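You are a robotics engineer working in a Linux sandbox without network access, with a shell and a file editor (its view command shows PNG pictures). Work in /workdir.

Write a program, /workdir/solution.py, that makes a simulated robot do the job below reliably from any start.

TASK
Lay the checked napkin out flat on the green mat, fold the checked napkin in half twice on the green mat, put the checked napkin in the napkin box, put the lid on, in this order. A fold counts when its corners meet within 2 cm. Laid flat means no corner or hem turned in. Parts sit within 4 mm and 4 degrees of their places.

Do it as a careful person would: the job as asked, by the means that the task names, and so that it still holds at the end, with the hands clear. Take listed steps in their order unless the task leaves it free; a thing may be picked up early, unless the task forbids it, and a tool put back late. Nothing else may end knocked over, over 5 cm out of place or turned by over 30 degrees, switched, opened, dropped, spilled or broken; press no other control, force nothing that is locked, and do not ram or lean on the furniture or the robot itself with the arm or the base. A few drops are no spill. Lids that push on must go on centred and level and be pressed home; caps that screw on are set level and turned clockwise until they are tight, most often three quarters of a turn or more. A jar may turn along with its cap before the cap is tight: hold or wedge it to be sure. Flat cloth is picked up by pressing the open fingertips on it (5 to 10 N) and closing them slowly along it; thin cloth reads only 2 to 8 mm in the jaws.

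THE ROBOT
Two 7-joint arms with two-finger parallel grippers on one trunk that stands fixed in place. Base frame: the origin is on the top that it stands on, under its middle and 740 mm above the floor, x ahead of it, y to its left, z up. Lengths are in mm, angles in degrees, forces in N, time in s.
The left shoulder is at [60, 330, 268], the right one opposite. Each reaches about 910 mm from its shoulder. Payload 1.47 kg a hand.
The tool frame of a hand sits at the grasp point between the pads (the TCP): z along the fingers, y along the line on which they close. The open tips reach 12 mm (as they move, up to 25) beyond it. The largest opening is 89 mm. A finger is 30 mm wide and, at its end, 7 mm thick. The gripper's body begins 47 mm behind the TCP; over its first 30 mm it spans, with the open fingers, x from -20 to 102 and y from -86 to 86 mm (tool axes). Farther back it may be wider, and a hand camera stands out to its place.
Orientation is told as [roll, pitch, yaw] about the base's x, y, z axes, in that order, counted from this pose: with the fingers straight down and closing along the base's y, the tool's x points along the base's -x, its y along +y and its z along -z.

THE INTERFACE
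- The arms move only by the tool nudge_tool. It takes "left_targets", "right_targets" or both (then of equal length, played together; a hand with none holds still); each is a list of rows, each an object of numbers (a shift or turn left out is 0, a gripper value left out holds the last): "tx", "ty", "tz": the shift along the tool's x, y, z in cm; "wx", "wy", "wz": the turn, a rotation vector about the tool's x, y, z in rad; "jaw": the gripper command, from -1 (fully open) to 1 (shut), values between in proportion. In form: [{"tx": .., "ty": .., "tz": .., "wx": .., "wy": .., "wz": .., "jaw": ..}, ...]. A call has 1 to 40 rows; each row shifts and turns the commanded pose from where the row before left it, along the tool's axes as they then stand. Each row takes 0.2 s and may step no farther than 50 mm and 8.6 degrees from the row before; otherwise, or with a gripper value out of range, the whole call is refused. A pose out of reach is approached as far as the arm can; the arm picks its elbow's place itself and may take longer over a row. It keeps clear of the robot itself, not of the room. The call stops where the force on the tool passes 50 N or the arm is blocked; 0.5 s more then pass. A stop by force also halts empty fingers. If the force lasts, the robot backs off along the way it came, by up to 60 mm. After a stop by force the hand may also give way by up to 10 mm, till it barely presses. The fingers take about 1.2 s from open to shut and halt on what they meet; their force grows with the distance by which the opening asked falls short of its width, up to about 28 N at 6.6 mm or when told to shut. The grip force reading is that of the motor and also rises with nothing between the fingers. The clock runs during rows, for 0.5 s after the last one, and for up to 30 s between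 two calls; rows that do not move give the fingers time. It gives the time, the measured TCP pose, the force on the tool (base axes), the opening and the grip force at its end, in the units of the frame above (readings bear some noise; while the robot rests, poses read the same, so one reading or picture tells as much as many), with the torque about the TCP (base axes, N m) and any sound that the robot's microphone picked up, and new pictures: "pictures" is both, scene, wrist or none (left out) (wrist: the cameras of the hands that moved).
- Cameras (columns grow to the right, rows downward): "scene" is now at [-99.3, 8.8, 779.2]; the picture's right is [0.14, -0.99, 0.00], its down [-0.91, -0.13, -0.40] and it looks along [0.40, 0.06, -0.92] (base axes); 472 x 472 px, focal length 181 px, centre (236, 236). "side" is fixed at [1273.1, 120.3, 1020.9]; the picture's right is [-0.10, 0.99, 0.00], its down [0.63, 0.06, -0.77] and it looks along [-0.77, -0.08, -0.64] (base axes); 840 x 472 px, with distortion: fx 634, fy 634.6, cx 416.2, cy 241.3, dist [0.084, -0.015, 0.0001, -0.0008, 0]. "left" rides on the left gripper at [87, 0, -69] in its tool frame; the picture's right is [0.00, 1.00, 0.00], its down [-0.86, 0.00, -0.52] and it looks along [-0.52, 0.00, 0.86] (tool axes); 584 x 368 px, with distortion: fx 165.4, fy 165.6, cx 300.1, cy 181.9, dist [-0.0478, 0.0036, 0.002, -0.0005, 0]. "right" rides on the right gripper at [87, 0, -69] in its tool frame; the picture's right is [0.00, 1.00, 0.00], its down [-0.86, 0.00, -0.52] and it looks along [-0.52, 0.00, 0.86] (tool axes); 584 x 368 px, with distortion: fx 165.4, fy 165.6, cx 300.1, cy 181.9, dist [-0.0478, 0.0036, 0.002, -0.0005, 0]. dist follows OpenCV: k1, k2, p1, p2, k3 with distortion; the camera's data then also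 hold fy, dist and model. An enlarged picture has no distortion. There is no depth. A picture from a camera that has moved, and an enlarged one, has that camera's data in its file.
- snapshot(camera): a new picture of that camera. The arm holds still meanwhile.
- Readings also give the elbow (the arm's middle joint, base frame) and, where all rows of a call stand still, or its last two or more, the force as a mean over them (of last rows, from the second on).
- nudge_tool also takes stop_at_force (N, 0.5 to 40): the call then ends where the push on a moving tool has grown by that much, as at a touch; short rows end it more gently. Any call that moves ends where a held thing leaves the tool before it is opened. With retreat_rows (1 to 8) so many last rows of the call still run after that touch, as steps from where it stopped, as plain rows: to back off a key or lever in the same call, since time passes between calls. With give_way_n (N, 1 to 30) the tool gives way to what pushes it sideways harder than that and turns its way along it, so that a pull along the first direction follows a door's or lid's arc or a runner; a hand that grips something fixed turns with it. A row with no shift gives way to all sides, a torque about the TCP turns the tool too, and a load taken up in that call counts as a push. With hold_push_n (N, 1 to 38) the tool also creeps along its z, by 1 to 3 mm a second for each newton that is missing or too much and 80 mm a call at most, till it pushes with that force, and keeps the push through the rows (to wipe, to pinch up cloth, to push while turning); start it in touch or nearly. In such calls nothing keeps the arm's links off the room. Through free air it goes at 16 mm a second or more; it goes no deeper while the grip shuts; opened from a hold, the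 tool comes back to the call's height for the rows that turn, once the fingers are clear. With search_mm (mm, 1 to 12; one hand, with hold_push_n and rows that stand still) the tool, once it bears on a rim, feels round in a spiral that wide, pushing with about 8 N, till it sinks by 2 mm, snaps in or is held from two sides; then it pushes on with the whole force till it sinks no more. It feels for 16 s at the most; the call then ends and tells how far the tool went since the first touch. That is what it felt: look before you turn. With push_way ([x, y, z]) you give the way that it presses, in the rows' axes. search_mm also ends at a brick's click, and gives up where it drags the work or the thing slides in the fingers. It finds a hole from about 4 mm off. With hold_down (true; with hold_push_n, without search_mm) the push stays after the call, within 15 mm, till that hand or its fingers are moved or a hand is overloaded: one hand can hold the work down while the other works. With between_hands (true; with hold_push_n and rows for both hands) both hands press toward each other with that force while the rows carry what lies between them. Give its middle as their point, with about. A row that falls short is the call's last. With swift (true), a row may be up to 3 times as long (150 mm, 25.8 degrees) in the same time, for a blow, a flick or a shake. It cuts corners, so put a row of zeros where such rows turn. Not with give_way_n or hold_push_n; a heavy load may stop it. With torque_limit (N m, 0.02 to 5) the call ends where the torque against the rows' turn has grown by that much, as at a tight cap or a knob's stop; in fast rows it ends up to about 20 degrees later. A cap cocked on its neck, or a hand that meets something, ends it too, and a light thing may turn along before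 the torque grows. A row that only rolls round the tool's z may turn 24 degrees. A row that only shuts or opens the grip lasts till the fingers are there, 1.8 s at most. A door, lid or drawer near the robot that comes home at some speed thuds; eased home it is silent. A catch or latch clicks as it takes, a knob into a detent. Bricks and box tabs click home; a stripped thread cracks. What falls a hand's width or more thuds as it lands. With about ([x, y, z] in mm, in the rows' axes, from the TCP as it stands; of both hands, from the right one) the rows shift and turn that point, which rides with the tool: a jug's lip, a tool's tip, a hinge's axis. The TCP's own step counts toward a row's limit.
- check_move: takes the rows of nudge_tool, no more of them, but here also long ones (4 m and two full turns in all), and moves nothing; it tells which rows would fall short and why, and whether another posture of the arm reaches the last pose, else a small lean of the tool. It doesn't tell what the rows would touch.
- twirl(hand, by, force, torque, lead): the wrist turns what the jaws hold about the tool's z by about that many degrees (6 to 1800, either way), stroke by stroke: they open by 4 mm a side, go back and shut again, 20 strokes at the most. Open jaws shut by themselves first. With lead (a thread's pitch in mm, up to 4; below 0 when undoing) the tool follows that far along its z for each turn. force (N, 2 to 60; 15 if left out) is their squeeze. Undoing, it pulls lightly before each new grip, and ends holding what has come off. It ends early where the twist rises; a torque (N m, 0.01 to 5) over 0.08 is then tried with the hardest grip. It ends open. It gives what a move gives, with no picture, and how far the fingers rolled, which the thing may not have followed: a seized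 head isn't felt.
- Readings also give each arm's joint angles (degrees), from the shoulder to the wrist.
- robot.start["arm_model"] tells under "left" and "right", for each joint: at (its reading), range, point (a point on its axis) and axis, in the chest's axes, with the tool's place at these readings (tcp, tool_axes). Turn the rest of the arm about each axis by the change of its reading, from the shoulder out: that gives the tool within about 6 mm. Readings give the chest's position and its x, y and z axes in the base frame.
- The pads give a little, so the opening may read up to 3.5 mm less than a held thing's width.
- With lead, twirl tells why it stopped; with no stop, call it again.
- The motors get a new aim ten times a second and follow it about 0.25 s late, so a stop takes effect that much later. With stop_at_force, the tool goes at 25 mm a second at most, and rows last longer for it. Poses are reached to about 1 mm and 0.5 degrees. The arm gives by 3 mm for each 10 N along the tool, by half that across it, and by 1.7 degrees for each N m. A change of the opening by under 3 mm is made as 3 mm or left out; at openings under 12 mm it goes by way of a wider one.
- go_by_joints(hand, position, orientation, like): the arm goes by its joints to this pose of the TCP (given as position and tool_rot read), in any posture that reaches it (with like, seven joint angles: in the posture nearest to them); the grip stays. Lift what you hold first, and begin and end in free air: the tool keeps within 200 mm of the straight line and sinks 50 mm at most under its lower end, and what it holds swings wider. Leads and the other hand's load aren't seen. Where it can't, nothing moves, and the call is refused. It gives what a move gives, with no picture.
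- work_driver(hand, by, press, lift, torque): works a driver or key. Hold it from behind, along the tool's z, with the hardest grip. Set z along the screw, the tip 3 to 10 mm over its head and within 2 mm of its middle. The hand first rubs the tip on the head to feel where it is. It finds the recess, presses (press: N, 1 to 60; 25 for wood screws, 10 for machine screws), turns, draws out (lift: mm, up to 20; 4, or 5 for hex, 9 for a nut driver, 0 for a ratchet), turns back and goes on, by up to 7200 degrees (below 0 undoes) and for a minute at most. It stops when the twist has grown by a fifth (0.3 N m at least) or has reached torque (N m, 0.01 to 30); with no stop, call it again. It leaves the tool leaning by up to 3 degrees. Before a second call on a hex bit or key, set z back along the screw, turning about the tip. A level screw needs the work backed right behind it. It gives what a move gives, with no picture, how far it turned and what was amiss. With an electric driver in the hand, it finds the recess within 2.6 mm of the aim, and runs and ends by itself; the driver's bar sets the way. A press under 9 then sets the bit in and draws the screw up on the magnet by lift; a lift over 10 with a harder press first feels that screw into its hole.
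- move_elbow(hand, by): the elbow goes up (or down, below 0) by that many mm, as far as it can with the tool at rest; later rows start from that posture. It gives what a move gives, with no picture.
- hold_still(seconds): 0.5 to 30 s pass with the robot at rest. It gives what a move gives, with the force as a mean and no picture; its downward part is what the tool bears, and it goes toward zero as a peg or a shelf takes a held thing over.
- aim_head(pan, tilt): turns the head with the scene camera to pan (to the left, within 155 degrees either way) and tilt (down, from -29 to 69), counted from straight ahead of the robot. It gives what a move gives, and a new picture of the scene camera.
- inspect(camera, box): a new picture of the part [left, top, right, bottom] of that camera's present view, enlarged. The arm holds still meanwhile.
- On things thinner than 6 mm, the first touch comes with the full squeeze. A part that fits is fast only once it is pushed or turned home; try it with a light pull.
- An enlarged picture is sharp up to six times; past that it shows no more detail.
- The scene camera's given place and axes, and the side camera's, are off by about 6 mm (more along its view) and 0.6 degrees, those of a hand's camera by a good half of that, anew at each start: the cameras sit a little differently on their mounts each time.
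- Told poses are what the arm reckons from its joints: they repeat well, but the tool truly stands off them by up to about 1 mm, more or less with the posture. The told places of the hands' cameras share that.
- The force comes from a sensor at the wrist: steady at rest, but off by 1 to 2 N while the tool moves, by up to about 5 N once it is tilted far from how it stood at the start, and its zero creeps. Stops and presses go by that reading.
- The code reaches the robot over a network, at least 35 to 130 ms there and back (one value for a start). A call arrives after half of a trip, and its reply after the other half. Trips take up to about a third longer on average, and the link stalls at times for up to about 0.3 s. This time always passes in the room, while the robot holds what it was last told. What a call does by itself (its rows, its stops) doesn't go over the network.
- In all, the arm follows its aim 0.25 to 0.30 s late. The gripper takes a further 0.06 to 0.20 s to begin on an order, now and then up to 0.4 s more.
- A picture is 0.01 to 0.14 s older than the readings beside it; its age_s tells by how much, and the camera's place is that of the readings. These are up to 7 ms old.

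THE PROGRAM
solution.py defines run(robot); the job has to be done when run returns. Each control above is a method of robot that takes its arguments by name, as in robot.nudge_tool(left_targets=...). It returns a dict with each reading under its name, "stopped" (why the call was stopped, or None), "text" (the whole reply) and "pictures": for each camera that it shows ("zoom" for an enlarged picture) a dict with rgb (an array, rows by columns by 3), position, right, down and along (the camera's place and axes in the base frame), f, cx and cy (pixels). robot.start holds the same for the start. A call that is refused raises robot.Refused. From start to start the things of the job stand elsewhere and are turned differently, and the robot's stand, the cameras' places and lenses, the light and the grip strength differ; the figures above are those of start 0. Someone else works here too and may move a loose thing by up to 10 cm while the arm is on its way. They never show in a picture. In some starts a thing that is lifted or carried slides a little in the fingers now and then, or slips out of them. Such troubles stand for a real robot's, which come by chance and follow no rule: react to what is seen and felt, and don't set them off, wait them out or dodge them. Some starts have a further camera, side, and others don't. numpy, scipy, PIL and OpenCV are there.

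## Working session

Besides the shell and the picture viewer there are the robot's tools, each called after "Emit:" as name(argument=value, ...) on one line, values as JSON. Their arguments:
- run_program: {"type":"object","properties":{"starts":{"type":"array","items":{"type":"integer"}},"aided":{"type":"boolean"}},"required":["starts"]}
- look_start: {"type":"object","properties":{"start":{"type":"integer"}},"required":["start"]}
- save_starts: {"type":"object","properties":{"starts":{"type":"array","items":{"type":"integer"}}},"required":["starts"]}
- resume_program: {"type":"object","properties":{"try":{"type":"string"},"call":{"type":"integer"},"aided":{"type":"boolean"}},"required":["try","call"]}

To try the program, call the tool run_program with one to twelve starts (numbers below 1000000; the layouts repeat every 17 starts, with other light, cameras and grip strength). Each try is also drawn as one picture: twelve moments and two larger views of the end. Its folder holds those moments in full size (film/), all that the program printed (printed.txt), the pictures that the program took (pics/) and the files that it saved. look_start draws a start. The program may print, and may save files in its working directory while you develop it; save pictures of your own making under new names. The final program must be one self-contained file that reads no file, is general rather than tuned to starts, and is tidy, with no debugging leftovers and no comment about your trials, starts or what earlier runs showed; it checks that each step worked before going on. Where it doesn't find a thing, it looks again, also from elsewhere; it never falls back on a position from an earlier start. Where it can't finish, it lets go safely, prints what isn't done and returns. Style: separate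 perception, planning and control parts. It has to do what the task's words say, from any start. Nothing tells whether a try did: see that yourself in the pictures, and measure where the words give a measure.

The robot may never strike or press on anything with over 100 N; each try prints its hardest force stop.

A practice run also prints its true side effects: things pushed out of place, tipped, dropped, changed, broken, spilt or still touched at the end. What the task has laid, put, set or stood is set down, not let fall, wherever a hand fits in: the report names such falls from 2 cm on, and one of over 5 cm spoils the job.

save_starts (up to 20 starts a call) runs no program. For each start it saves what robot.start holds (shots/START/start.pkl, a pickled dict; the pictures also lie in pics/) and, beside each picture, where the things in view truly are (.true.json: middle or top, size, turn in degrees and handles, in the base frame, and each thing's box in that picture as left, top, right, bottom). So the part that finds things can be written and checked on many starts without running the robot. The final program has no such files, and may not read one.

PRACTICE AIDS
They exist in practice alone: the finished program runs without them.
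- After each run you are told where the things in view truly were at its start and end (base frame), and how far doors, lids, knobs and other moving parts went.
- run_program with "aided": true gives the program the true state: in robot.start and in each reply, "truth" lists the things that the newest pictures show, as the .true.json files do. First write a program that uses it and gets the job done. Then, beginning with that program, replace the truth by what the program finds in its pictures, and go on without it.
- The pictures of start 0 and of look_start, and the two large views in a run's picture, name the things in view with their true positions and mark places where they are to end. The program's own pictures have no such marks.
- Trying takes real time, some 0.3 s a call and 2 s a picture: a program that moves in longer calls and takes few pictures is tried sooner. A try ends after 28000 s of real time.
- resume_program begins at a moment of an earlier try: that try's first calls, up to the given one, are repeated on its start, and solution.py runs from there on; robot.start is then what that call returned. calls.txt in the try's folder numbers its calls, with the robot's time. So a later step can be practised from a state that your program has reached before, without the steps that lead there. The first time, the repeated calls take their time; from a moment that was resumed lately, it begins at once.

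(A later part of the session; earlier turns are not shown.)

```bash
cd /workdir; cat src/d_control.py
```

```text
# ======================================================================================
# Control
# ======================================================================================

WIDE_OPEN = 89.
PINCH_OPENINGS = {'hem': 26., 'loose': 32., 'tip': 30., 'heap': 44., 'middle': 30.}
COMPLIANCE = np.array([0.15, 0.15, 0.3])    # how far the arm gives for each newton


class Arms:
    """Moves the hands along stances and keeps track of their commanded poses."""

    def __init__(self, robot):
        self.robot = robot
        self.readings = dict(robot.start)
        self.aim = {hand: self.measured(hand) for hand in HANDS}
        self.rest = REST

    def call(self, control, **arguments):
        try:
            reply = getattr(self.robot, control)(**arguments)
        except self.robot.Refused as refusal:
            raise Setback(f'{control} was refused: {refusal}')
        self.readings.update(reply)
        return reply

    def measured(self, hand):
        turn = Rotation.from_euler('xyz', self.readings[f'{hand}_tool_rot'], degrees=True)
        axis = turn.apply(UP)
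        lean = unit(np.cross(UP, axis)) * np.degrees(np.arccos(np.clip(axis[2], -1, 1)))
        yaw = (Rotation.from_rotvec(lean, degrees=True).inv() * turn).as_rotvec(degrees=True)[2]
        position = self.readings[f'{hand}_position']
        wound = self.readings[f'{hand}_joint angles'][6] * (1 if hand == 'left' else -1)
        expected = easy_yaw(hand, position) + wound
        return pose_at(position, position[2], expected + wrap(yaw - expected), lean)

    def opening(self, hand):
        return self.readings[f'{hand}_opening']

    def push(self, hand):
        return self.readings[f'{hand}_force'][2]

    def holds(self, hand):
        return self.opening(hand) > 0.5

    def squeezes(self, hand):
        return self.readings[f'{hand}_gripper_force'] > 10

    def stance(self, hands, xy=(0., 0.), z=0.):
        return {hand: shifted(self.aim[hand], xy, z) for hand in hands}

    def rows(self, stances, openings, step, turn):
        """The stances, each with its opening, and as many between them as keep the steps and turns small."""
        rows, last = [], self.aim
        for stance, jaws in zip(stances, openings):
            change = {hand: pose - last[hand] for hand, pose in stance.items()}
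            count = int(max(max(length(c[:3]) / step, length(c[3:]) / turn) for c in change.values())) + 1
            rows += [({hand: last[hand] + change[hand] * (k + 1) / count for hand in stance}, jaws)
                     for k in range(count)]
            last = stance
        return rows

    def targets(self, rows):
        """The rows as the robot takes them."""
        targets, last = {f'{hand}_targets': [] for hand in rows[0][0]}, self.aim
        for stance, jaws in rows:
            for hand, pose in stance.items():
                axes = tool_axes(last[hand])
                shift = axes.T @ (pose - last[hand])[:3] / 10
                turn = Rotation.from_matrix(axes.T @ tool_axes(pose)).as_rotvec()
                row = dict(zip(('tx', 'ty', 'tz', 'wx', 'wy', 'wz'), map(float, [*shift, *turn])))
                if jaws is not None:
                    row['jaw'] = float(np.clip(1 - 2 * jaws / WIDE_OPEN, -1, 1))
                targets[f'{hand}_targets'].append(row)
            last = stance
        return targets

    def reaches(self, stances):
        """Whether the robot finds the stances within reach from where the hands are."""
        rows = self.rows(stances, [None] * len(stances), step=400, turn=90)
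        return 'fall short' not in self.call('check_move', **self.targets(rows))['text']

    def move(self, stances, opening=None, step=40., may_stop=False, guarded=True, **options):
        """Moves through the stances; `opening` is one for all of them or a list. Tells whether it was stopped."""
        rows = self.rows(stances, opening if isinstance(opening, list) else [opening] * len(stances), step, 8.4)
        if guarded and min(pair_slack({**self.aim, **stance}) for stance, _ in rows) < min(pair_slack(self.aim), 0) - 12:
            raise Setback('the hands would come too close to each other')
        for first in range(0, len(rows), 40):
            stopped = self.send(rows[first:first + 40], options)
            if stopped and not may_stop:
                raise Setback(stopped)
            if stopped:
                return True
        return False

    def send(self, rows, options):
        stopped = self.call('nudge_tool', **self.targets(rows), **options)['stopped']
        for hand, aim in rows[-1][0].items():
            pose = self.measured(hand)
            pose[:3] -= COMPLIANCE * self.readings[f'{hand}_force']
            error = pose - aim
            if 'hold_push_n' not in options and (length(error[:3]) > 15 or length(error[3:]) > 6):
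                stopped = stopped or f'the {hand} hand fell short of its aim'
            self.aim[hand] = aim + error * (1 if stopped else np.array([1, 1, 1, 0.3, 0.3, 0.3]))
        return stopped

    def wait(self, hands, rows=1, opening=None, **options):
        self.move([self.stance(hands)] * rows, opening, **options)

    def travel(self, goal, opening=WIDE_OPEN):
        """Takes empty hands through free air; a hand with no goal goes out of the way."""
        def go():
            stances = plan_travel(self.aim, {**self.rest, **goal})
            self.move(stances, [None] + [opening] * (len(stances) - 1), step=49)

        try:
            go()
        except Setback:
            self.move([{hand: raised(pose) for hand, pose in self.aim.items()}], may_stop=True, guarded=False)
            for hand in HANDS * 2:
                self.move(swing(self.aim, {**self.aim, hand: REST[hand]}), step=49, may_stop=True, guarded=False)
            go()

    def press(self, stance, force):
        """Lets the fingers bear on the cloth, and tells how far each hand has gone from the stance's height."""
        for _ in range(4):
            self.wait(stance, 2, hold_push_n=force)
            if all(self.push(hand) > 0.5 * force for hand in stance):
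                break
        return {hand: self.aim[hand][2] - pose[2] for hand, pose in stance.items()}

    def pinch(self, stance, kind):
        """Presses the open fingers onto the cloth and shuts them; this takes the top layer alone."""
        opening = PINCH_OPENINGS[kind]
        for height in (18, 7) if kind == 'heap' else ():
            self.move([lifted(stance, 60), lifted(stance, height)], opening, step=20)
            self.wait(stance, opening=0)
            self.move([self.stance(stance, z=14)], may_stop=True)
            if all(map(self.holds, stance)):
                return
        for wider in (0, 8, 16):
            self.move([lifted(stance, 14), lifted(stance, 2.5)], opening + wider)
            self.press(stance, 5 + wider / 5)
            self.wait(stance, opening=0, hold_push_n=5 + wider / 5)
            self.move([self.stance(stance, z=14)], may_stop=True)
            stance = {hand: pose for hand, pose in stance.items() if not self.holds(hand)}
            if not stance:
                return
        raise Setback('the fingers are empty')

    def wedged(self, hand):
        """Whether a wad keeps the fingers from closing on the other layers."""
        return self.opening(hand) > 5.5

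    def torque(self, hand):
        """The torque about the middle of the fingertips, round the base's x and y axes."""
        reach = finger_reach(self.opening(hand)) / 1000
        return (self.readings[f'{hand}_moment'] + np.cross(reach * UP, self.readings[f'{hand}_force']))[:2]

    def bear_on(self, hand, pose, opening):
        """Lowers wide open fingers onto the cloth and leans the hand till both press on it alike."""
        self.move([{hand: shifted(pose, z=z)} for z in (9, 9, 9, finger_reach(opening) - TIP + 2.5)], opening)
        unloaded = self.torque(hand)
        self.press({hand: pose}, 8)
        across = way(pose[3])
        lean = across * np.clip(2.2 * (self.torque(hand) - unloaded) @ across, -0.6, 0.6)
        self.move([{hand: self.aim[hand] + [0, 0, 0, 0, *lean]}], may_stop=True)
        DEV.note('INFO level', lean, (self.torque(hand) - unloaded) @ across * 100, self.push(hand))

    def sweep(self, hands, opening):
        """Shuts the pressing fingers slowly; from far apart they move all layers."""
        openings = [*np.arange(opening - 6, 0, -6), 0, 0, 0, 0]
        if self.move([self.stance(hands)] * len(openings), openings, hold_push_n=8, may_stop=True):
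            self.wait(hands, 4, 0, may_stop=True)
        DEV.note('INFO sweep', [(hand, self.opening(hand), self.push(hand)) for hand in hands])

    def scoop(self, grasp):
        """Pins the cloth with the inner finger while the outer one pushes its edge up; this takes all layers."""
        hand, = grasp.yaws
        for attempt in range(2):
            bite, drop, force = DEV.variant(attempt)
            pin = grasp.moved((bite - grasp.hold.depth) * grasp.hold.inward)
            openings = [*np.repeat(np.arange(bite + 10., 11, -5), 2), *[0.] * 8]
            start, *_ = stances = [pin.pinning(max(opening, 4), drop) for opening in openings]
            self.move([lifted(start, 24), lifted(start, 6)], openings[0], step=25)
            sink = self.press(start, force)[hand]
            DEV.shot(self, hand, 'scoop', (250, 170, 350, 240))
            for a, b in ((0, 8), (8, 12), (12, 99)):
                self.move([lifted(stance, sink) for stance in stances[a:b]], openings[a:b], may_stop=True)
                DEV.shot(self, hand, 'scoop', (250, 170, 350, 240))
            DEV.note('INFO scoop', self.opening(hand), self.push(hand), (bite, drop, force))
            DEV.rel(grasp, 'scooped')
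            if (self.holds(hand) and not self.wedged(hand)) or attempt == 1:
                break
            self.move([lifted(stance, 8) for stance in stances[-9::-2]], openings[-9::-2], may_stop=True)
        self.move([self.stance(start, z=16)], may_stop=True)
        if not self.holds(hand):
            raise Setback('the fingers are empty')

    def stretch(self, widest):
        """Parts the hands until the cloth between them is taut, and tells how far apart they may be."""
        apart = self.aim['left'][:2] - self.aim['right'][:2]
        half = unit(apart) * max(widest - length(apart), 0) / 2
        self.move([{'left': shifted(self.aim['left'], half), 'right': shifted(self.aim['right'], -half)}],
                  step=3.5, may_stop=True, stop_at_force=2.5)
        if not all(map(self.holds, HANDS)):
            raise Setback('the cloth has slipped from the fingers')
        return length(self.aim['left'][:2] - self.aim['right'][:2]) - 6

    def iron(self, grasp):
        """Pins the cloth with the inner fingers while the outer ones stroke it flat, out past its hem."""
        openings = [*np.linspace(12, STROKE, 11), STROKE]
        start, *_ = stances = [grasp.pinning(opening) for opening in openings]
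        self.travel(lifted(start, FREE_HEIGHT - TIP), openings[0])
        self.move([lifted(start, 16), lifted(start, 2.5)])
        sink = self.press(start, 8)
        self.move([{hand: shifted(pose, z=sink[hand]) for hand, pose in stance.items()} for stance in stances], openings,
                  may_stop=True)
        self.move([self.stance(start, z=30)], may_stop=True)

    def draw_apart(self, start, end):
        """Slides the cloth under the pressing fingers from one stance to another."""
        self.travel(lifted(start, FREE_HEIGHT - TIP), 24)
        self.move([lifted(start, 16), lifted(start, 2.5)])
        sink = self.press(start, 6)
        self.move([{hand: shifted(pose, z=sink[hand]) for hand, pose in end.items()}] * 2, step=2, may_stop=True)
        self.move([self.stance(start, z=30)], may_stop=True)

    def let_fall_outward(self, hands, inward, rise):
        """Opens the hands by their outer fingers alone and draws them off, so that the held edge falls outward."""
        openings = [12., 20., 28., 28.]
        self.move([self.stance(hands, -inward * o / 2) for o in openings] + [self.stance(hands, -38 * inward, rise)],
                  openings + [None], step=15, may_stop=True)


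class Eyes:
    """Takes pictures, and keeps what it has learnt about the mounts of the hands' cameras."""

    def __init__(self, arms):
        self.arms = arms
        self.mounts = {camera: np.zeros(6) for camera in (*HANDS, 'scene')}

    def snapshot(self, camera):
        return View(self.arms.call('snapshot', camera=camera)['pictures'][camera], self.mounts[camera])

    def close_up(self, camera, points, view=None):
        """An enlarged view that shows the points, as far as the camera's present view has them."""
        view = view or self.snapshot(camera)
        pixels = view.project(points)
        pixels = pixels[np.isfinite(pixels).all(1)]
        size = view.picture['rgb'].shape[1::-1]
        low = np.clip(pixels.min(0, initial=1e4), 0, size)
        high = np.clip(pixels.max(0, initial=-1e4), 0, size)
        if min(high - low) < 12:
            return view
        reply = self.arms.call('inspect', camera=camera, box=[int(v) for v in (*low, *high)])
        return View(reply['pictures']['zoom'], self.mounts[camera])

    def turn_head(self, pan, tilt):
        return View(self.arms.call('aim_head', pan=pan, tilt=tilt)['pictures']['scene'])
```

```bash
cd /workdir; sed -n 1,380p src/c_plan.py
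```

```text
# ======================================================================================
# Planning
# ======================================================================================
# A pose is [x, y, z, yaw, lean about x, lean about y] of a TCP. Its yaw is not wrapped, so
# that it also tells how far the wrist is wound. A stance is a dict of poses by hand.

TIP = 24.5             # how far nearly shut fingertips reach beyond the TCP
FREE_HEIGHT = 110.     # a TCP this high clears everything on the table
INSET = 17.            # from a side hem to the middle of a finger
DEEP = 39.             # from the held edge to the middle of a pinch that is sure to find cloth
SHALLOW = 10.          # the same for a pinch that bends the hem up, so that it cannot be turned under
OVERHANG = 70.         # from the mat's far edge to where the napkin hangs clear of the table
BITE = 32.             # from the crease of the folded napkin to the inner fingers that take it
IRONED = 58.           # from a hem to the fingers that pin the cloth while the others stroke it
STROKE = 72.           # the opening at the end of that stroke
GATHER = 72.           # how much of the folded napkin the fingers sweep together to raise both layers
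NARROW_GAP = 121.      # the least distance between the hands when their cameras point outward
BOX_AHEAD = 28.        # from the crease of the folded napkin to the box that it is drawn into
HEM_ENDING = ((-70, 72), (-20, 45), (-12, 17))    # the last stops of a lay by a hem, high enough not to crease it
NEARLY_FLAT = 0.75     # the share of the napkin's area from which its four edges are taken to be in sight
REST = {'left': np.array([300., 480., 260., -180., 0., 0.]),
        'right': np.array([300., -480., 260., -180., 0., 0.])}
FAR_REST = {'left': np.array([200., 590., 260., -150., 0., 0.]),
            'right': np.array([200., -590., 260., -210., 0., 0.])}


def pose_at(xy, z, yaw, lean=(0., 0.)):
    return np.array([xy[0], xy[1], z, yaw, lean[0], lean[1]], float)


def finger_reach(opening):
    """How far the fingertips reach beyond the TCP; they swing on links."""
    return np.sqrt(53.4 ** 2 - (opening / 2 - 9) ** 2) - 27.9


def shifted(pose, xy=(0., 0.), z=0.):
    return pose + np.array([xy[0], xy[1], z, 0, 0, 0])


def raised(pose, z=FREE_HEIGHT):
    return shifted(pose, z=max(z - pose[2], 0))


def lifted(stance, z):
    return {hand: shifted(pose, z=z) for hand, pose in stance.items()}


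def wrist_way(lean):
    """The way from the fingertips to the wrist."""
    cos, sin = way(length(lean))
    return np.array([*-sin * left_of(unit(lean)), cos])


def tool_axes(pose):
    turn = Rotation.from_rotvec([*pose[4:], 0], degrees=True) * Rotation.from_euler('z', pose[3], degrees=True)
    return turn.as_matrix() @ np.diag([-1., 1., -1.])


def easy_yaw(hand, xy):
    """The yaw at which the wrist is in the middle of its range."""
    return heading(np.asarray(xy[:2]) - SHOULDER[hand]) - 180


def yaws_closing_along(hand, xy, direction):
    yaw = easy_yaw(hand, xy)
    yaw += wrap(heading(direction) - 90 - yaw, 180)
    return [yaw, yaw - 180, yaw + 180]


def wrist_of(pose):
    return pose[:3] + 282 * wrist_way(pose[4:])


def arm_slack(hand, pose):
    """How far a pose is from the arm's limits of reach and wrist turn; below zero beyond them."""
    wrist = wrist_of(pose)
    reach = 720 - length(wrist - [*SHOULDER[hand], 268])
    from_base = length(pose[:2] - SHOULDER[hand]) - np.interp(pose[2], (100, 280), (200, 170))
    twist = 152 - abs(pose[3] - easy_yaw(hand, wrist))
    from_trunk = pose[0] + 140 * max(wrist_way(pose[4:])[0], 0) - np.interp(pose[2], (100, 250), (140, 85))
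    return min(reach, from_base, twist, from_trunk)


def forearm_points(hand, pose):
    shoulder, wrist = np.array([*SHOULDER[hand], 268]), wrist_of(pose)
    span, along = min(length(wrist - shoulder), 728), unit(wrist - shoulder)
    ahead = (298 ** 2 + span ** 2 - 431 ** 2) / (2 * span)
    elbow = shoulder + ahead * along + np.sqrt(max(298 ** 2 - ahead ** 2, 0)) * unit(UP - along[2] * along)
    return np.vstack([np.linspace(elbow, wrist, 10), np.linspace(wrist, pose[:3], 6)[1:-1]])


def hand_footprint(pose):
    return pose[:2] + turned(np.array([[45., 90.], [-125., 90.], [-125., -90.], [45., -90.]]), pose[3])


def pair_slack(stance):
    """How much room the two arms and hands leave each other."""
    left, right = (forearm_points(hand, stance[hand]) for hand in HANDS)
    arms = np.linalg.norm(left[:, None] - right, axis=-1).min() - 105
    if length(stance['left'][:2] - stance['right'][:2]) > 400:
        return arms
    return min(arms, gap_between(*(hand_footprint(stance[hand]) for hand in HANDS)) - 10)


def slack(stances):
    """The least room along a list of stances."""
    least = np.inf
    for stance in stances:
        least = min([least] + [arm_slack(hand, pose) for hand, pose in stance.items()])
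        if len(stance) == 2 and least >= 0:
            least = min(least, pair_slack(stance))
        if least < 0:
            break
    return least


def parted(stance):
    """A stance with the hands drawn away from each other."""
    apart = 70 * unit((stance['left'] - stance['right'])[:2])
    return {hand: hover_pose(hand, pose[:2] + sign * apart, pose[2], pose[3])
            for (hand, pose), sign in zip(stance.items(), (1, -1))}


def swing(start, end):
    """Stances that take each hand from one pose to another on an arc round its arm's base."""
    def polar(hand, pose):
        offset = pose[:2] - SHOULDER[hand]
        return np.array([length(offset), heading(offset), *pose[2:]])

    def between(share):
        mixed = {hand: (1 - share) * polar(hand, start[hand]) + share * polar(hand, end[hand]) for hand in HANDS}
        return {hand: np.array([*SHOULDER[hand] + p[0] * way(p[1]), *p[2:]]) for hand, p in mixed.items()}

    rates = [100 * (between(a)[hand] - between(b)[hand]) for hand in HANDS for a, b in ((0, 0.01), (0.99, 1))]
    count = int(max(max(length(rate[:3]) / 48, length(rate[3:]) / 8.3) for rate in rates)) + 1
    return [between((k + 1) / count) for k in range(count)]


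def plan_travel(now, goal):
    """Stances that take both hands through free air to a goal without meeting."""
    def path(stops):
        return [start] + [stance for a, b in zip([start] + stops, stops + [end]) for stance in swing(a, b)]

    def room(stances):
        return min(map(pair_slack, stances))

    start, end = ({hand: raised(stance[hand]) for hand in HANDS} for stance in (now, goal))
    detours = ([[]] + [[{**start, hand: end[hand]}] for hand in HANDS]
               + [[{**end, hand: REST[hand]}] for hand in HANDS] + [[REST]])
    routes = [before + detour + after for detour in detours
              for before in ([], [parted(start)]) for after in ([], [parted(end)])]
    enough = min(5, pair_slack(start) - 1, pair_slack(end) - 1)
    best = next((p for p in map(path, routes) if room(p) >= enough), None) or max(map(path, routes), key=room)
    return best[:-1] + [end, goal][:1 + any(goal[hand][2] < FREE_HEIGHT for hand in HANDS)]


def work_centre(mat):
    """The place on the mat where both hands work best."""
    return np.clip([390., 0.], mat.centre - [45, 105], mat.centre + [45, 105])


def survey_pose(centre, z=370):
    return pose_at(centre - [70, 0], z, -180, (0, -12))


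def hover_pose(hand, xy, z, yaw=None):
    """A pose over a place, drawn toward or away from the arm's base as far as its reach needs."""
    offset = np.maximum(xy, [150, -np.inf]) - SHOULDER[hand]
    radius = np.clip(length(offset), 215, np.sqrt(712 ** 2 - (z + 14) ** 2))
    return pose_at(SHOULDER[hand] + radius * unit(offset), z, easy_yaw(hand, xy) if yaw is None else yaw)


# ----- box and lid --------------------------------------------------------------------

def base_footprints():
    circle = np.array([way(a) for a in range(0, 360, 30)])
    return [55 * circle] + [shoulder + 75 * circle for shoulder in SHOULDER.values()]


def plan_route(block, goal, obstacles, mat):
    """Places that lead a block to its goal past the obstacles, the goal last; None if there is no way."""
    obstacles = obstacles + base_footprints()
    allowed = [min(8, gap_between(block.corners(), o) - 2, gap_between(goal.corners(), o) - 2) for o in obstacles]
    middle = (block.centre + goal.centre) / 2
    detours = [[]] + [[replace(block, centre=middle + [dx, dy], yaw=yaw)]
                      for dx, dy in sorted(itertools.product(range(-180, 181, 60), repeat=2), key=length)
                      for yaw in (goal.yaw, block.yaw) if mat.low[0] < middle[0] + dx < mat.high[0] - 60]
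    for detour in detours:
        stops = [block, *detour, goal]
        places = [replace(block, centre=a.centre + share * (b.centre - a.centre), yaw=a.yaw + share * (b.yaw - a.yaw))
                  for a, b in zip(stops, stops[1:]) for share in np.linspace(0, 1, 9)[1:]]
        if all(gap_between(place.corners(), o) >= least for place in places for o, least in zip(obstacles, allowed)):
            return places
    return None


def riding_pose(pose, block, place):
    """Where a hand that holds a block goes when the block goes to another place."""
    turn = place.yaw - block.yaw
    return pose_at(place.centre + turned(pose[:2] - block.centre, turn), pose[2], pose[3] + turn)


def carried(block, grip, pose):
    """Where a block is once the hand that took it at `grip` has gone to `pose`."""
    turn = pose[3] - grip[3]
    return replace(block, centre=pose[:2] + turned(block.centre - grip[:2], turn), yaw=block.yaw + turn)


def grips_on(name, block, hand):
    """The poses in which a hand can take the box by a wall or the lid by its bow."""
    for k in range(4):
        outward = way(block.yaw + 90 * k)
        xy = block.centre + (name == 'box') * outward * (BOX.side / 2 - 1.5)
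        for yaw in yaws_closing_along(hand, xy, outward):
            yield pose_at(xy, 40 if name == 'box' else LID.top + 25, yaw)


def plan_carry(name, block, route, hand, cloth=None):
    """The poses of a hand that carries a block along a route, the grip first; None if it cannot."""
    def worth(poses):
        room = min(slack([{hand: pose} for pose in poses + [raised(poses[0]), raised(poses[-1])]]), 60)
        if cloth is not None and room > 0 and name == 'box':
            room *= np.clip(np.linalg.norm(cloth.outline - poses[0][:2], axis=1).min() / 60, 0.01, 1)
        return room

    best = max(([grip] + [riding_pose(grip, block, place) for place in route]
                for grip in grips_on(name, block, hand)), key=worth)
    return best if worth(best) > 0 else None


def parking_places(name, block, mat, obstacles):
    """Free places beside the work for the box or the lid, the best first."""
    side = 1 if name == 'box' else -1
    far = max(side * work_centre(mat)[1] + 385, side * block.centre[1])
    places = [replace(block, centre=np.array([x, side * y]), yaw=block.yaw - wrap(block.yaw, 90))
              for x in np.arange(mat.high[0] - 90, mat.low[0] + 100, -20) for y in np.arange(far, far - 130, -20)]
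    places = [place for place in places if all(gap_between(place.corners(), thing) > 10 for thing in obstacles)
              and min(gap_between(place.corners(), base) for base in base_footprints()) > 70]
    return sorted(places, key=lambda place: length(place.centre - block.centre) - 5 * side * place.centre[1])


def intruders(seen, known, mat):
    """Those of the blocks in sight that have come nearer to the work than they were."""
    def distance(block):
        return abs(block.centre[1] - work_centre(mat)[1])

    return {name: block for name, block in seen.items() if distance(block) < min(distance(known[name]), 385) - 35}


def plan_capping(lid, box, hand):
    """The grip on the lid and the place on the box that a hand can bring it to; None if it cannot."""
    def room(option):
        grip, seat = option
        end = riding_pose(grip, lid, seat)
        stances = [{hand: pose} for pose in (grip, raised(grip), end, raised(end, 150))]
        return min(slack(stances), 60) - 0.1 * abs(seat.yaw - lid.yaw)

    yaw = lid.yaw + wrap(box.yaw - lid.yaw, 90)
    seats = [replace(lid, centre=box.centre, yaw=yaw + turn) for turn in (0, 90, -90)]
    best = max(itertools.product(grips_on('lid', lid, hand), seats), key=room)
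    return best if room(best) > 5 else None


def plan_lid_route(lid, seat, box, obstacles, mat):
    """Places that lead the lid to its seat, each with its height: low until it comes to the box."""
    places = [lid] + (plan_route(lid, seat, obstacles, mat) or [seat])
    near = [gap_between(place.corners(), box.corners()) < 15 for place in places]
    return [(place, BOX.top + 7 if any(near[:k + 2]) else 8) for k, place in enumerate(places)]


def relay_places(lid, box, mat):
    """Places on the mat, clear of the box, where both hands reach the lid; the best first."""
    places = [replace(lid, centre=np.array([x, y], float), yaw=lid.yaw - wrap(lid.yaw, 90))
              for x in range(230, 480, 30) for y in range(-260, 0, 20)]
    places = [place for place in places if gap_between(place.corners(), box.corners()) > 30]
    return sorted(places, key=lambda place: length(place.centre - [max(330, mat.low[0] + 110), -60]))


# ----- holds on the napkin ------------------------------------------------------------

@dataclass
class Hold:
    """Places on the napkin, one for each hand that is to take it, and the way from them into the cloth.

    Its kind is 'hem' for the very edge, 'loose' for two places farther in, 'tip' for one hand on a
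    tip of the outline and 'heap' for one hand on the top of a heap.
    """
    kind: str
    places: list
    inward: np.ndarray
    depth: float = DEEP                 # how far they lie from the edge
    width: float = NAPKIN               # the most cloth that there can be along that edge
    closing: list = None                # the lines on which the fingers shut, if not the inward one
    flip: bool = False                  # whether the napkin is to be laid with its other face up


def edge_hold(a, b, toward, depth):
    along = unit(b - a)
    inward = normal_toward(along, toward - a)
    places = [a + INSET * along + depth * inward, b - INSET * along + depth * inward]
    return Hold('hem', places, inward, depth, length(b - a))


def edge_holds(corners, depth):
    """The holds on the four edges of a napkin that lies square."""
    return [edge_hold(a, b, corners.mean(0), depth) for a, b in zip(corners, np.roll(corners, -1, 0))]


def onto_cloth(cloth, place, line):
    """The nearest place where a pinch along a line has both fingers on the cloth."""
    for _, dx, dy in sorted((np.hypot(dx, dy), dx, dy) for dx in range(-48, 49, 4) for dy in range(-48, 49, 4)):
        if cloth.covers([place + [dx, dy] + step * line for step in (-16, 0, 16)]).all():
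            return place + [dx, dy]
    return place


def loose_hold(cloth, places, inward, depth=DEEP, width=NAPKIN):
    """A hold near the places whose pinches run with the checks, since the cloth hardly buckles aslant."""
    closing = [cloth.along_checks(place, inward) for place in places]
    places = [onto_cloth(cloth, place, line) for place, line in zip(places, closing)]
    if len(places) == 1:
        return Hold('tip', places, inward, depth, width, closing)
    return Hold('loose', places, normal_toward(places[1] - places[0], inward), depth, width, closing)


def reuse(hold, last):
    """From 1 for a hold on the edge that was let go last to -1 for one on the edge that trailed."""
    return 0 if last is None or len(last.hold.places) == 1 else float(-last.course @ hold.inward)


def square_holds(cloth, history):
    """Holds on the hems of a nearly flat napkin. A turned-in edge is left to hang, since a pinch would fix it.

    A flap that the table's edge has twice failed to open lies on top, so the napkin is then turned over.
    """
    last = history[-1] if history else None
    flip = len(history) > 1 and all(lay.over_edge and not lay.hold.flip for lay in history[-2:])
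    short = shortfalls(cloth, outer_square(cloth))
    wear = 6 if last is not None and last.hold.kind == 'hem' else 25

    def flaws(k):
        hold = holds[k]
        slant = heading(cloth.along_checks(np.mean(hold.places, 0) + 30 * hold.inward, hold.inward)) - heading(hold.inward)
        averted = hold.inward[0] * (1 if flip else -1) > 0.7
        return (short[k] + short[k - 3] + 2 * max(NAPKIN - 4 - hold.width, 0) + 2.5 * abs(wrap(slant))
                + wear * reuse(hold, last) + 20 * averted)

    holds = edge_holds(cloth_corners(cloth), SHALLOW)
    return [replace(holds[k], width=NAPKIN, flip=flip) for k in sorted(range(4), key=flaws)]


def hem_end(cloth, corner, sign):
    """Where the hem that leaves a corner, ahead or back along the outline, is lost from sight."""
    points = cloth.along_outline(corner.index, 0, sign * (NAPKIN + 40))
    end, lag = 25, 14
    while end < len(points) - 1:
        run = unit(points[end] - points[0])
        if (unit(points[end] - points[end - lag]) @ run < np.cos(np.radians(38))
                or length(points[end] - points[0]) > NAPKIN + 8):
            break
        end += 1
    run = unit(points[end - lag] - points[0])
    for k in range(50, end - 35, 20):
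        if cloth.follows_checks(points[k] + 22 * sign * left_of(run), points[k + 10] - points[k - 10]) < 0.1:
            return points[k]
    return points[np.argmax((points[:end] - points[0]) @ run)]


def hem_holds(cloth, last):
    """Holds along a hem that runs out from a clear corner, the most promising first."""
    found = []
    for corner, sign in itertools.product([c for c in cloth.corners if c.clear], (1, -1)):
        end = hem_end(cloth, corner, sign)
        other = min(cloth.corners, key=lambda c: length(c.place - end))
        end, quality = (other.place, other.quality) if length(other.place - end) < 20 else (end, 0)
        reach = length(end - corner.place)
        whole = other.clear and quality > 0 and reach > NAPKIN - 22
        if reach > 0.62 * NAPKIN and cloth.share > 0.33:
```

```bash
cd /workdir; sed -n 380,730p src/c_plan.py
```

```text
        if reach > 0.62 * NAPKIN and cloth.share > 0.33:
            hold = replace(edge_hold(corner.place, end, cloth.centre, SHALLOW), width=NAPKIN)
            if not whole or cloth.share < 0.62:
                hold = loose_hold(cloth, [p + (DEEP - SHALLOW) * hold.inward for p in hold.places], hold.inward)
            found.append((2 * reach / NAPKIN + corner.quality + quality + whole - reuse(hold, last), hold))
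    return [hold for _, hold in sorted(found, key=lambda item: -item[0])]


def pair_holds(cloth):
    """Holds on two clear corners that are near enough to each other to share a hem."""
    pairs = itertools.combinations([corner for corner in cloth.corners if corner.clear], 2)
    return [loose_hold(cloth, [corner.place + 30 * corner.inward for corner in (a, b)],
                       normal_toward(b.place - a.place, a.inward + b.inward), depth=21)
            for a, b in sorted(pairs, key=lambda pair: -pair[0].quality - pair[1].quality)
            if 120 < length(a.place - b.place) < NAPKIN + 10]


def far_ends(cloth):
    points = cloth.outline[::2]
    apart = np.linalg.norm(points[:, None] - points, axis=-1)
    return points[list(np.unravel_index(apart.argmax(), apart.shape))]


def diagonal_holds(cloth):
    """Holds on both ends of a napkin that is drawn out along its diagonal; they lay it as a triangle."""
    a, b = far_ends(cloth)
    along = unit(b - a)
    return [loose_hold(cloth, [a + 40 * along, b - 40 * along], side * normal_toward(along, way(0)),
                       width=min(length(b - a) + 44, 414)) for side in (1, -1) if length(b - a) > 1.1 * NAPKIN]


def triangle_holds(cloth, depth):
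    """Holds on one end of a triangle and on its apex, far enough in to catch the top layer alone."""
    ends = far_ends(cloth)
    heights = np.abs((cloth.outline - ends[0]) @ left_of(unit(ends[1] - ends[0])))
    if length(ends[1] - ends[0]) < 1.1 * NAPKIN or heights.max() < 135 or not 0.36 < cloth.share < 0.7:
        return []
    apex = cloth.outline[heights.argmax()]
    if cloth.share * NAPKIN ** 2 > 0.78 * heights.max() * length(ends[1] - ends[0]):
        return []
    inside = apex + depth * (unit(ends[0] - apex) + unit(ends[1] - apex))
    edges = [edge_hold(apex, end, cloth.centre, DEEP) for end in sorted(ends, key=lambda e: -length(e - apex))]
    return [loose_hold(cloth, [inside, edge.places[1]], edge.inward) for edge in edges]


def tip_holds(cloth, clear, last):
    """Holds for one hand on the clear corners, or on the other tips of the outline; those that trailed first."""
    def promise(corner):
        trailed = last is not None and (corner.place - cloth.centre) @ last.course < 0
        return corner.quality + length(corner.place - cloth.centre) / 150 + 0.5 * trailed

    tips = sorted((corner for corner in cloth.corners if corner.clear == clear), key=promise, reverse=True)
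    ways = [tip.inward if clear else unit(tip.inward + unit(cloth.centre - tip.place)) for tip in tips]
    return [loose_hold(cloth, [tip.place + (29 if clear else 36) * inward], inward) for tip, inward in zip(tips, ways)]


def is_free(places, blocks):
    """Whether fingers that come down on the places keep clear of the box's walls and of the lid."""
    def outside(block):
        return np.abs(turned(places - block.centre, -block.yaw)).max(-1) - block.side / 2

    return (np.abs(outside(blocks['box'])) > 38) & (outside(blocks['lid']) > 38)


def heap_hold(cloth, blocks):
    depth = cv2.distanceTransform(cloth.mask.astype(np.uint8), cv2.DIST_L2, 5) * is_free(cloth.top.xy, blocks)
    place = cloth.top.xy[np.unravel_index(depth.argmax(), depth.shape)]
    return Hold('heap', [place], cloth.along_checks(place, way(90)))


def unfolding_holds(cloth, blocks, history):
    """The holds worth trying on a napkin that is not yet flat, the best first, given the lays so far."""
    last = history[-1] if history else None
    kinds = [lay.hold.kind for lay in history]
    tries = len(list(itertools.takewhile('loose'.__eq__, reversed(kinds))))
    holds = square_holds(cloth, history) if cloth.share > NEARLY_FLAT else []
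    if kinds[-1:] in (['tip'], ['heap']):
        holds += pair_holds(cloth) + diagonal_holds(cloth) + hem_holds(cloth, last)
    elif tries < 5:
        holds += triangle_holds(cloth, 38 + 12 * min(tries, 3)) + hem_holds(cloth, last)
    heap, tips = [heap_hold(cloth, blocks)], tip_holds(cloth, False, last)
    holds += tip_holds(cloth, True, last) + (tips + heap if history else heap + tips)
    return [hold for hold in holds if is_free(np.array(hold.places), blocks).all()]


def halving_hold(cloth, a, b, inward):
    """The hold on both ends of a line along which the napkin is to be folded."""
    along, inset = unit(b - a), min(INSET, (length(b - a) - NARROW_GAP) / 2)
    places = [cloth.between_stripes(place, left_of(along)) for place in (a + inset * along, b - inset * along)]
    return Hold('middle', places, normal_toward(places[1] - places[0], inward), 0, length(b - a))


def halving_holds(cloth):
    """The holds on the two lines that halve the napkin, each for either half to come out on top."""
    corners = cloth_corners(cloth)
    middles = (corners + np.roll(corners, -1, 0)) / 2
    return [halving_hold(cloth, middles[k - 1], middles[k - 3], corners.mean(0) - middles[k]) for k in range(4)]


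# ----- moves with the napkin ----------------------------------------------------------

@dataclass
class Grasp:
    """Which hand takes which place of a hold, and at what yaw."""
    hold: Hold
    yaws: dict

    @property
    def middle(self):
        return np.mean(self.hold.places, 0)

    @property
    def gap(self):
        return length(self.hold.places[0] - self.hold.places[-1])

    @property
    def start(self):
        return self.stance(self.middle, 0)

    def stance(self, middle, height, turn=0., gap=None, lean=np.zeros(2)):
        """The stance with the fingertips at a height and the hold's middle over a place."""
        offsets = turned(np.array(self.hold.places) - self.middle, turn) * (gap / self.gap if gap else 1)
        tcp = at_height(middle, height) + TIP * wrist_way(lean)
        return {hand: pose_at(tcp[:2] + offset, tcp[2], yaw + turn, lean)
                for (hand, yaw), offset in zip(self.yaws.items(), offsets)}

    def moved(self, shift):
        return Grasp(replace(self.hold, places=[place + shift for place in self.hold.places]), self.yaws)

    def pinning(self, opening, drop=0.):
        """The stance in which the inner fingers stand on the places and the outer ones `drop` lower."""
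        slope = drop / (max(opening, 14) + 7)
        return self.stance(self.middle - self.hold.inward * opening / 2, finger_reach(opening) - TIP - slope * opening / 2,
                           lean=left_of(-np.degrees(slope) * self.hold.inward))

    def lift(self, middle, height, turn, lean):
        """Stances that lift the napkin and bring it, turned, over another place."""
        return [self.stance(self.middle + share * (middle - self.middle), 70 + share ** .6 * (height - 70),
                            share * turn, lean=share * lean) for share in np.linspace(0, 1, 7)]


def grasps_for(hold):
    """Every way to put hands on a hold."""
    closing = hold.closing or [hold.inward] * len(hold.places)
    for hands in itertools.permutations(HANDS, len(hold.places)):
        for yaws in itertools.product(*map(yaws_closing_along, hands, hold.places, closing)):
            grasp = Grasp(hold, dict(zip(hands, yaws)))
            if slack([grasp.start, lifted(grasp.start, FREE_HEIGHT)]) >= 0:
                yield grasp


@dataclass
class Lay:
    """How the hands lay the napkin down: turned by `turn`, along `course`, counted from `origin`.

    Each stop of the profile has a run and a height. The profiles sink slowly while the hem meets the
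    mat, so that it is brushed backward and cannot be folded under.
    """
    grasp: Grasp
    turn: float
    course: np.ndarray
    origin: np.ndarray
    profile: list
    over_edge: bool = False
    lean: float = 0.                    # how far the hands lean at first, to reach out farther

    @property
    def hold(self):
        return self.grasp.hold

    def lean_at(self, run):
        return left_of(self.course) * np.interp(run, (self.profile[0][0], -50), (self.lean, 0))

    def stances(self, gap=None):
        return [self.grasp.stance(self.origin + run * self.course, height, self.turn, gap, self.lean_at(run))
                for run, height in self.profile]

    def lift(self):
        run, height = self.profile[0]
        return self.grasp.lift(self.origin + run * self.course, height, self.turn, self.lean_at(run))


def feasible(options, stances_of):
    """Of lays with their costs, those that the arms have room for: the cheapest for each grasp and course."""
    given = set()
    for _, lay in sorted(options, key=lambda option: option[0]):
        key = (id(lay.grasp), *lay.course)
        if key not in given and slack(stances_of(lay)) > 3 and slack(lay.lift()) >= 0:
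            given.add(key)
            yield lay


def plan_hang(hold, mat):
    """Lifts a hold high with one hand and trails the cloth out across the mat."""
    profile = [(-450, 425), (-435, 385), (-350, 330), (-200, 190), (-50, 45), (0, 12)]
    options = []
    for grasp, side, dx in itertools.product(grasps_for(hold), (1, -1), (0, 40, -40)):
        course = way(90 * side)
        origin = np.clip(work_centre(mat) + [dx, 0] + 200 * course, mat.low + 50, mat.high - 50)
        turn = wrap(heading(-course) - heading(hold.inward))
        options.append((abs(dx) + 0.1 * abs(turn) + 30 * (side < 0), Lay(grasp, turn, course, origin, profile)))
    return feasible(options, Lay.stances)


def spreading_places(mat):
    """Places for the middle of the flat napkin, the best first."""
    return [np.clip(work_centre(mat) + shift, mat.centre - [55, 115], mat.centre + [55, 115])
            for shift in ((0, 0), (-50, 0), (50, 30), (-50, -60), (0, 60), (50, 90))]


def turn_for(hold, course):
    """The turn that has the napkin trail behind hands that go along a course."""
    return wrap(course + (0 if hold.flip else 180) - heading(hold.inward))


def plan_spread(hold, mat):
    """Lifts a hold with both hands and lays the napkin out by trailing it; the origin is where they let go."""
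    diagonal = hold.width > NAPKIN
    drop = (260 if diagonal else NAPKIN) - hold.depth
    ending = HEM_ENDING if hold.kind == 'hem' else [(-35, 42), (8, hold.depth - 4), (-10, 7)]
    options = []
    for grasp, course, spare in itertools.product(grasps_for(hold), (180, 0, 90, -90), (90, 65, 40, 10)):
        turn, travel = turn_for(hold, course), drop + spare + 10
        profile = [(-travel, drop + 17), (6 - travel, drop - 4), (spare + 40 - travel, drop - 38), *ending]
        for rank, middle in enumerate(spreading_places(mat)):
            lay = Lay(grasp, turn, way(course), middle + (NAPKIN / 2 - hold.depth) * way(course), profile)
            cost = 0.2 * abs(turn) + (150 if diagonal else 25) * abs(way(course)[1]) + 3 * rank - 0.7 * spare
            options.append((cost, lay))
    return feasible(options, lambda lay: lay.stances(hold.width - 2 * INSET))


def plan_edge_draw(hold, mat):
    """Hangs the napkin beyond the table's far edge and draws it back over that, which opens flaps on its underside."""
    drop, options = NAPKIN - hold.depth, []
    for grasp, lean, (rank, middle) in itertools.product(grasps_for(hold), (8, 18, 28, 36), enumerate(spreading_places(mat))):
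        origin = middle - [NAPKIN / 2 - hold.depth, 0]
        out = origin[0] - mat.high[0] - OVERHANG
        profile = [(out, drop + 17), (out, drop - 90), (out + 130, drop - 130), (-120, 90), *HEM_ENDING]
        options.append((lean + 6 * rank, Lay(grasp, turn_for(hold, 180), way(180), origin, profile, True, lean)))
    return feasible([option for option in options if abs(option[1].turn) < 125], lambda lay: lay.stances(NAPKIN - 2 * INSET))


def plan_unfolding(holds, mat):
    for hold in holds:
        if hold.kind == 'hem':
            yield from itertools.islice(plan_edge_draw(hold, mat), 2)
        yield from itertools.islice((plan_spread if len(hold.places) == 2 else plan_hang)(hold, mat), 2)


def plan_ironing(cloth, last):
    """Grasps on two opposite hems that reach all four corners; the hem that was let go last comes first."""
    holds = edge_holds(outer_square(cloth), IRONED)
    pairs = []
    for k in sorted(range(4), key=lambda k: -reuse(holds[k], last)):
        grasps = [max(grasps_for(hold), key=lambda grasp: slack([grasp.start, grasp.pinning(STROKE)]), default=None)
                  for hold in (holds[k], holds[k - 2])]
        pairs.append([grasp for grasp in grasps if grasp and slack([grasp.pinning(STROKE)]) > 3])
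    return max(pairs, key=len)


def plan_squaring(cloth):
    """The stances between which the hands draw out the short diagonal of a skewed napkin; None if it is square."""
    corners = outer_square(cloth)
    a, b = corners[1::2] if skew(corners) > 0 else corners[::2]
    along = unit(b - a)
    hold = Hold('middle', [a + 65 * along, b - 65 * along], along, closing=[turned(along, 45)] * 2)
    pulls = [(grasp.start, grasp.stance(grasp.middle, 0, gap=grasp.gap + 0.6 * abs(skew(corners)) + 3))
             for grasp in grasps_for(hold)]
    return max(pulls, key=slack, default=None) if abs(skew(corners)) > 10 else None


def facing(xy):
    """The heading across which two hands stand side by side over a place with their wrists wound alike."""
    return (easy_yaw('left', xy + [0, 60]) + easy_yaw('right', xy - [0, 60])) / 2 + 180


def plan_fold(holds, mat, blocks, place, courses, hang, ending):
    """Lifts the napkin by a halving line and trails both halves down; the origin is where the crease comes to lie.

    `hang` is how far the halves reach below the fingers.
    """
    options = []
    for rank, hold in enumerate(holds):
        outline = np.array([[1, 1], [1, -1], [-1, -1], [-1, 1]]) * [NAPKIN / 4, hold.width / 2]
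        grasps, shifts = list(grasps_for(hold)), itertools.product((0, -25, 25, -50), (0, -35, 35, -70))
        for shift, course, brush in itertools.product(shifts, courses, (125, 90, 55)):
            extent = turned(outline, course).max(0) + 20
            middle = np.clip(place, mat.low + extent, mat.high - extent) + shift
            course += facing(middle)
            trail = middle + turned(outline - (outline[:, :1] < 0) * [brush + 20, 0], course)
            if (mat.margin(middle + turned(outline, course)) > 15
                    and min(gap_between(trail, block.corners()) for block in blocks.values()) > 15):
                turn = turn_for(hold, course)
                profile = [(-165 - brush, hang + 31), (-160 - brush, hang + 7), (-160, hang - 29), *ending]
                cost = 10 * rank + 0.3 * length(shift) + 0.1 * abs(turn) - brush
                options += [(cost, Lay(grasp, turn, way(course), middle + NAPKIN / 4 * way(course), profile))
                            for grasp in grasps]
    return feasible(options, Lay.stances)


def first_folds(cloth, mat, blocks):
    """The lays that leave the folded napkin pointing away from the robot."""
    return plan_fold(halving_holds(cloth), mat, blocks, (390., -20.), (90, -90), 147, [(-70, 38), (-22, 8), (-14, 4)])


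def second_folds(cloth, toward_crease, mat, blocks):
    """The lays across the first fold, which leave room for the box; their holds begin at its crease.

    The stripes tell the middle of the top layer alone, so at the hems the outline has its say as well.
    """
    hems_middle = np.mean(sorted(cloth_corners(cloth), key=lambda corner: corner @ toward_crease)[:2], 0)
    holds = []
    for hold in sorted(halving_holds(cloth), key=lambda hold: hold.width)[:2]:
        at_hems, at_crease = sorted(hold.places, key=lambda place: place @ toward_crease)
        holds.append(replace(hold, places=[at_crease, at_hems + (hems_middle - at_hems) @ hold.inward / 2 * hold.inward]))
    lays = plan_fold(holds, mat, blocks, (410., -100.), (180,), 160 - GATHER / 2, [(-81, 30), (-40, 9)])
    return (lay for lay in lays if length(lay.origin) > BOX_AHEAD + BOX.side + 65)


def crease_hold(cloth, toward_crease):
    """The hold for one hand on the middle of a crease."""
    hold = min(edge_holds(cloth_corners(cloth), BITE), key=lambda edge: edge.inward @ toward_crease)
    return replace(hold, places=[np.mean(hold.places, 0)])


def packing_places(hold, box):
    """The box straight ahead of the crease, in each of its turns."""
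    centre = hold.places[0] - (hold.depth + BOX_AHEAD + BOX.side / 2) * hold.inward
    yaw = box.yaw + wrap(heading(hold.inward) - box.yaw, 90)
    return [replace(box, centre=centre, yaw=yaw + turn) for turn in (0, 90, -90)]


def packing_path(grasp, box):
    """Stances that draw the napkin over the nearest wall into the box, so low that its layers cannot slide.

    Each stop has a run from that wall, a height and a lean that keeps the wrist off the robot's trunk.
    """
    profile = [(-50, 65, 0), (-30, 78, 0), (10, 78, 0), (60, 66, 2), (100, 50, 8), (130, 31, 14),
               (166, 15, 18), (155, 15, 18)]
    turn = wrap(box.yaw - heading(grasp.hold.inward), 90)
    inward = turned(grasp.hold.inward, turn)
    return [grasp.stance(box.centre + (BOX_INSIDE / 2 - run) * inward, height, turn, lean=left_of(lean * inward))
            for run, height, lean in profile]


def packing_grasps(hold, box):
    """The grasps on the crease, that with the most room on its way into the box first."""
    def room(grasp):
        return sum(min(slack([stance]), 40) for stance in packing_path(grasp, box))

    return sorted(grasps_for(hold), key=room, reverse=True)
```

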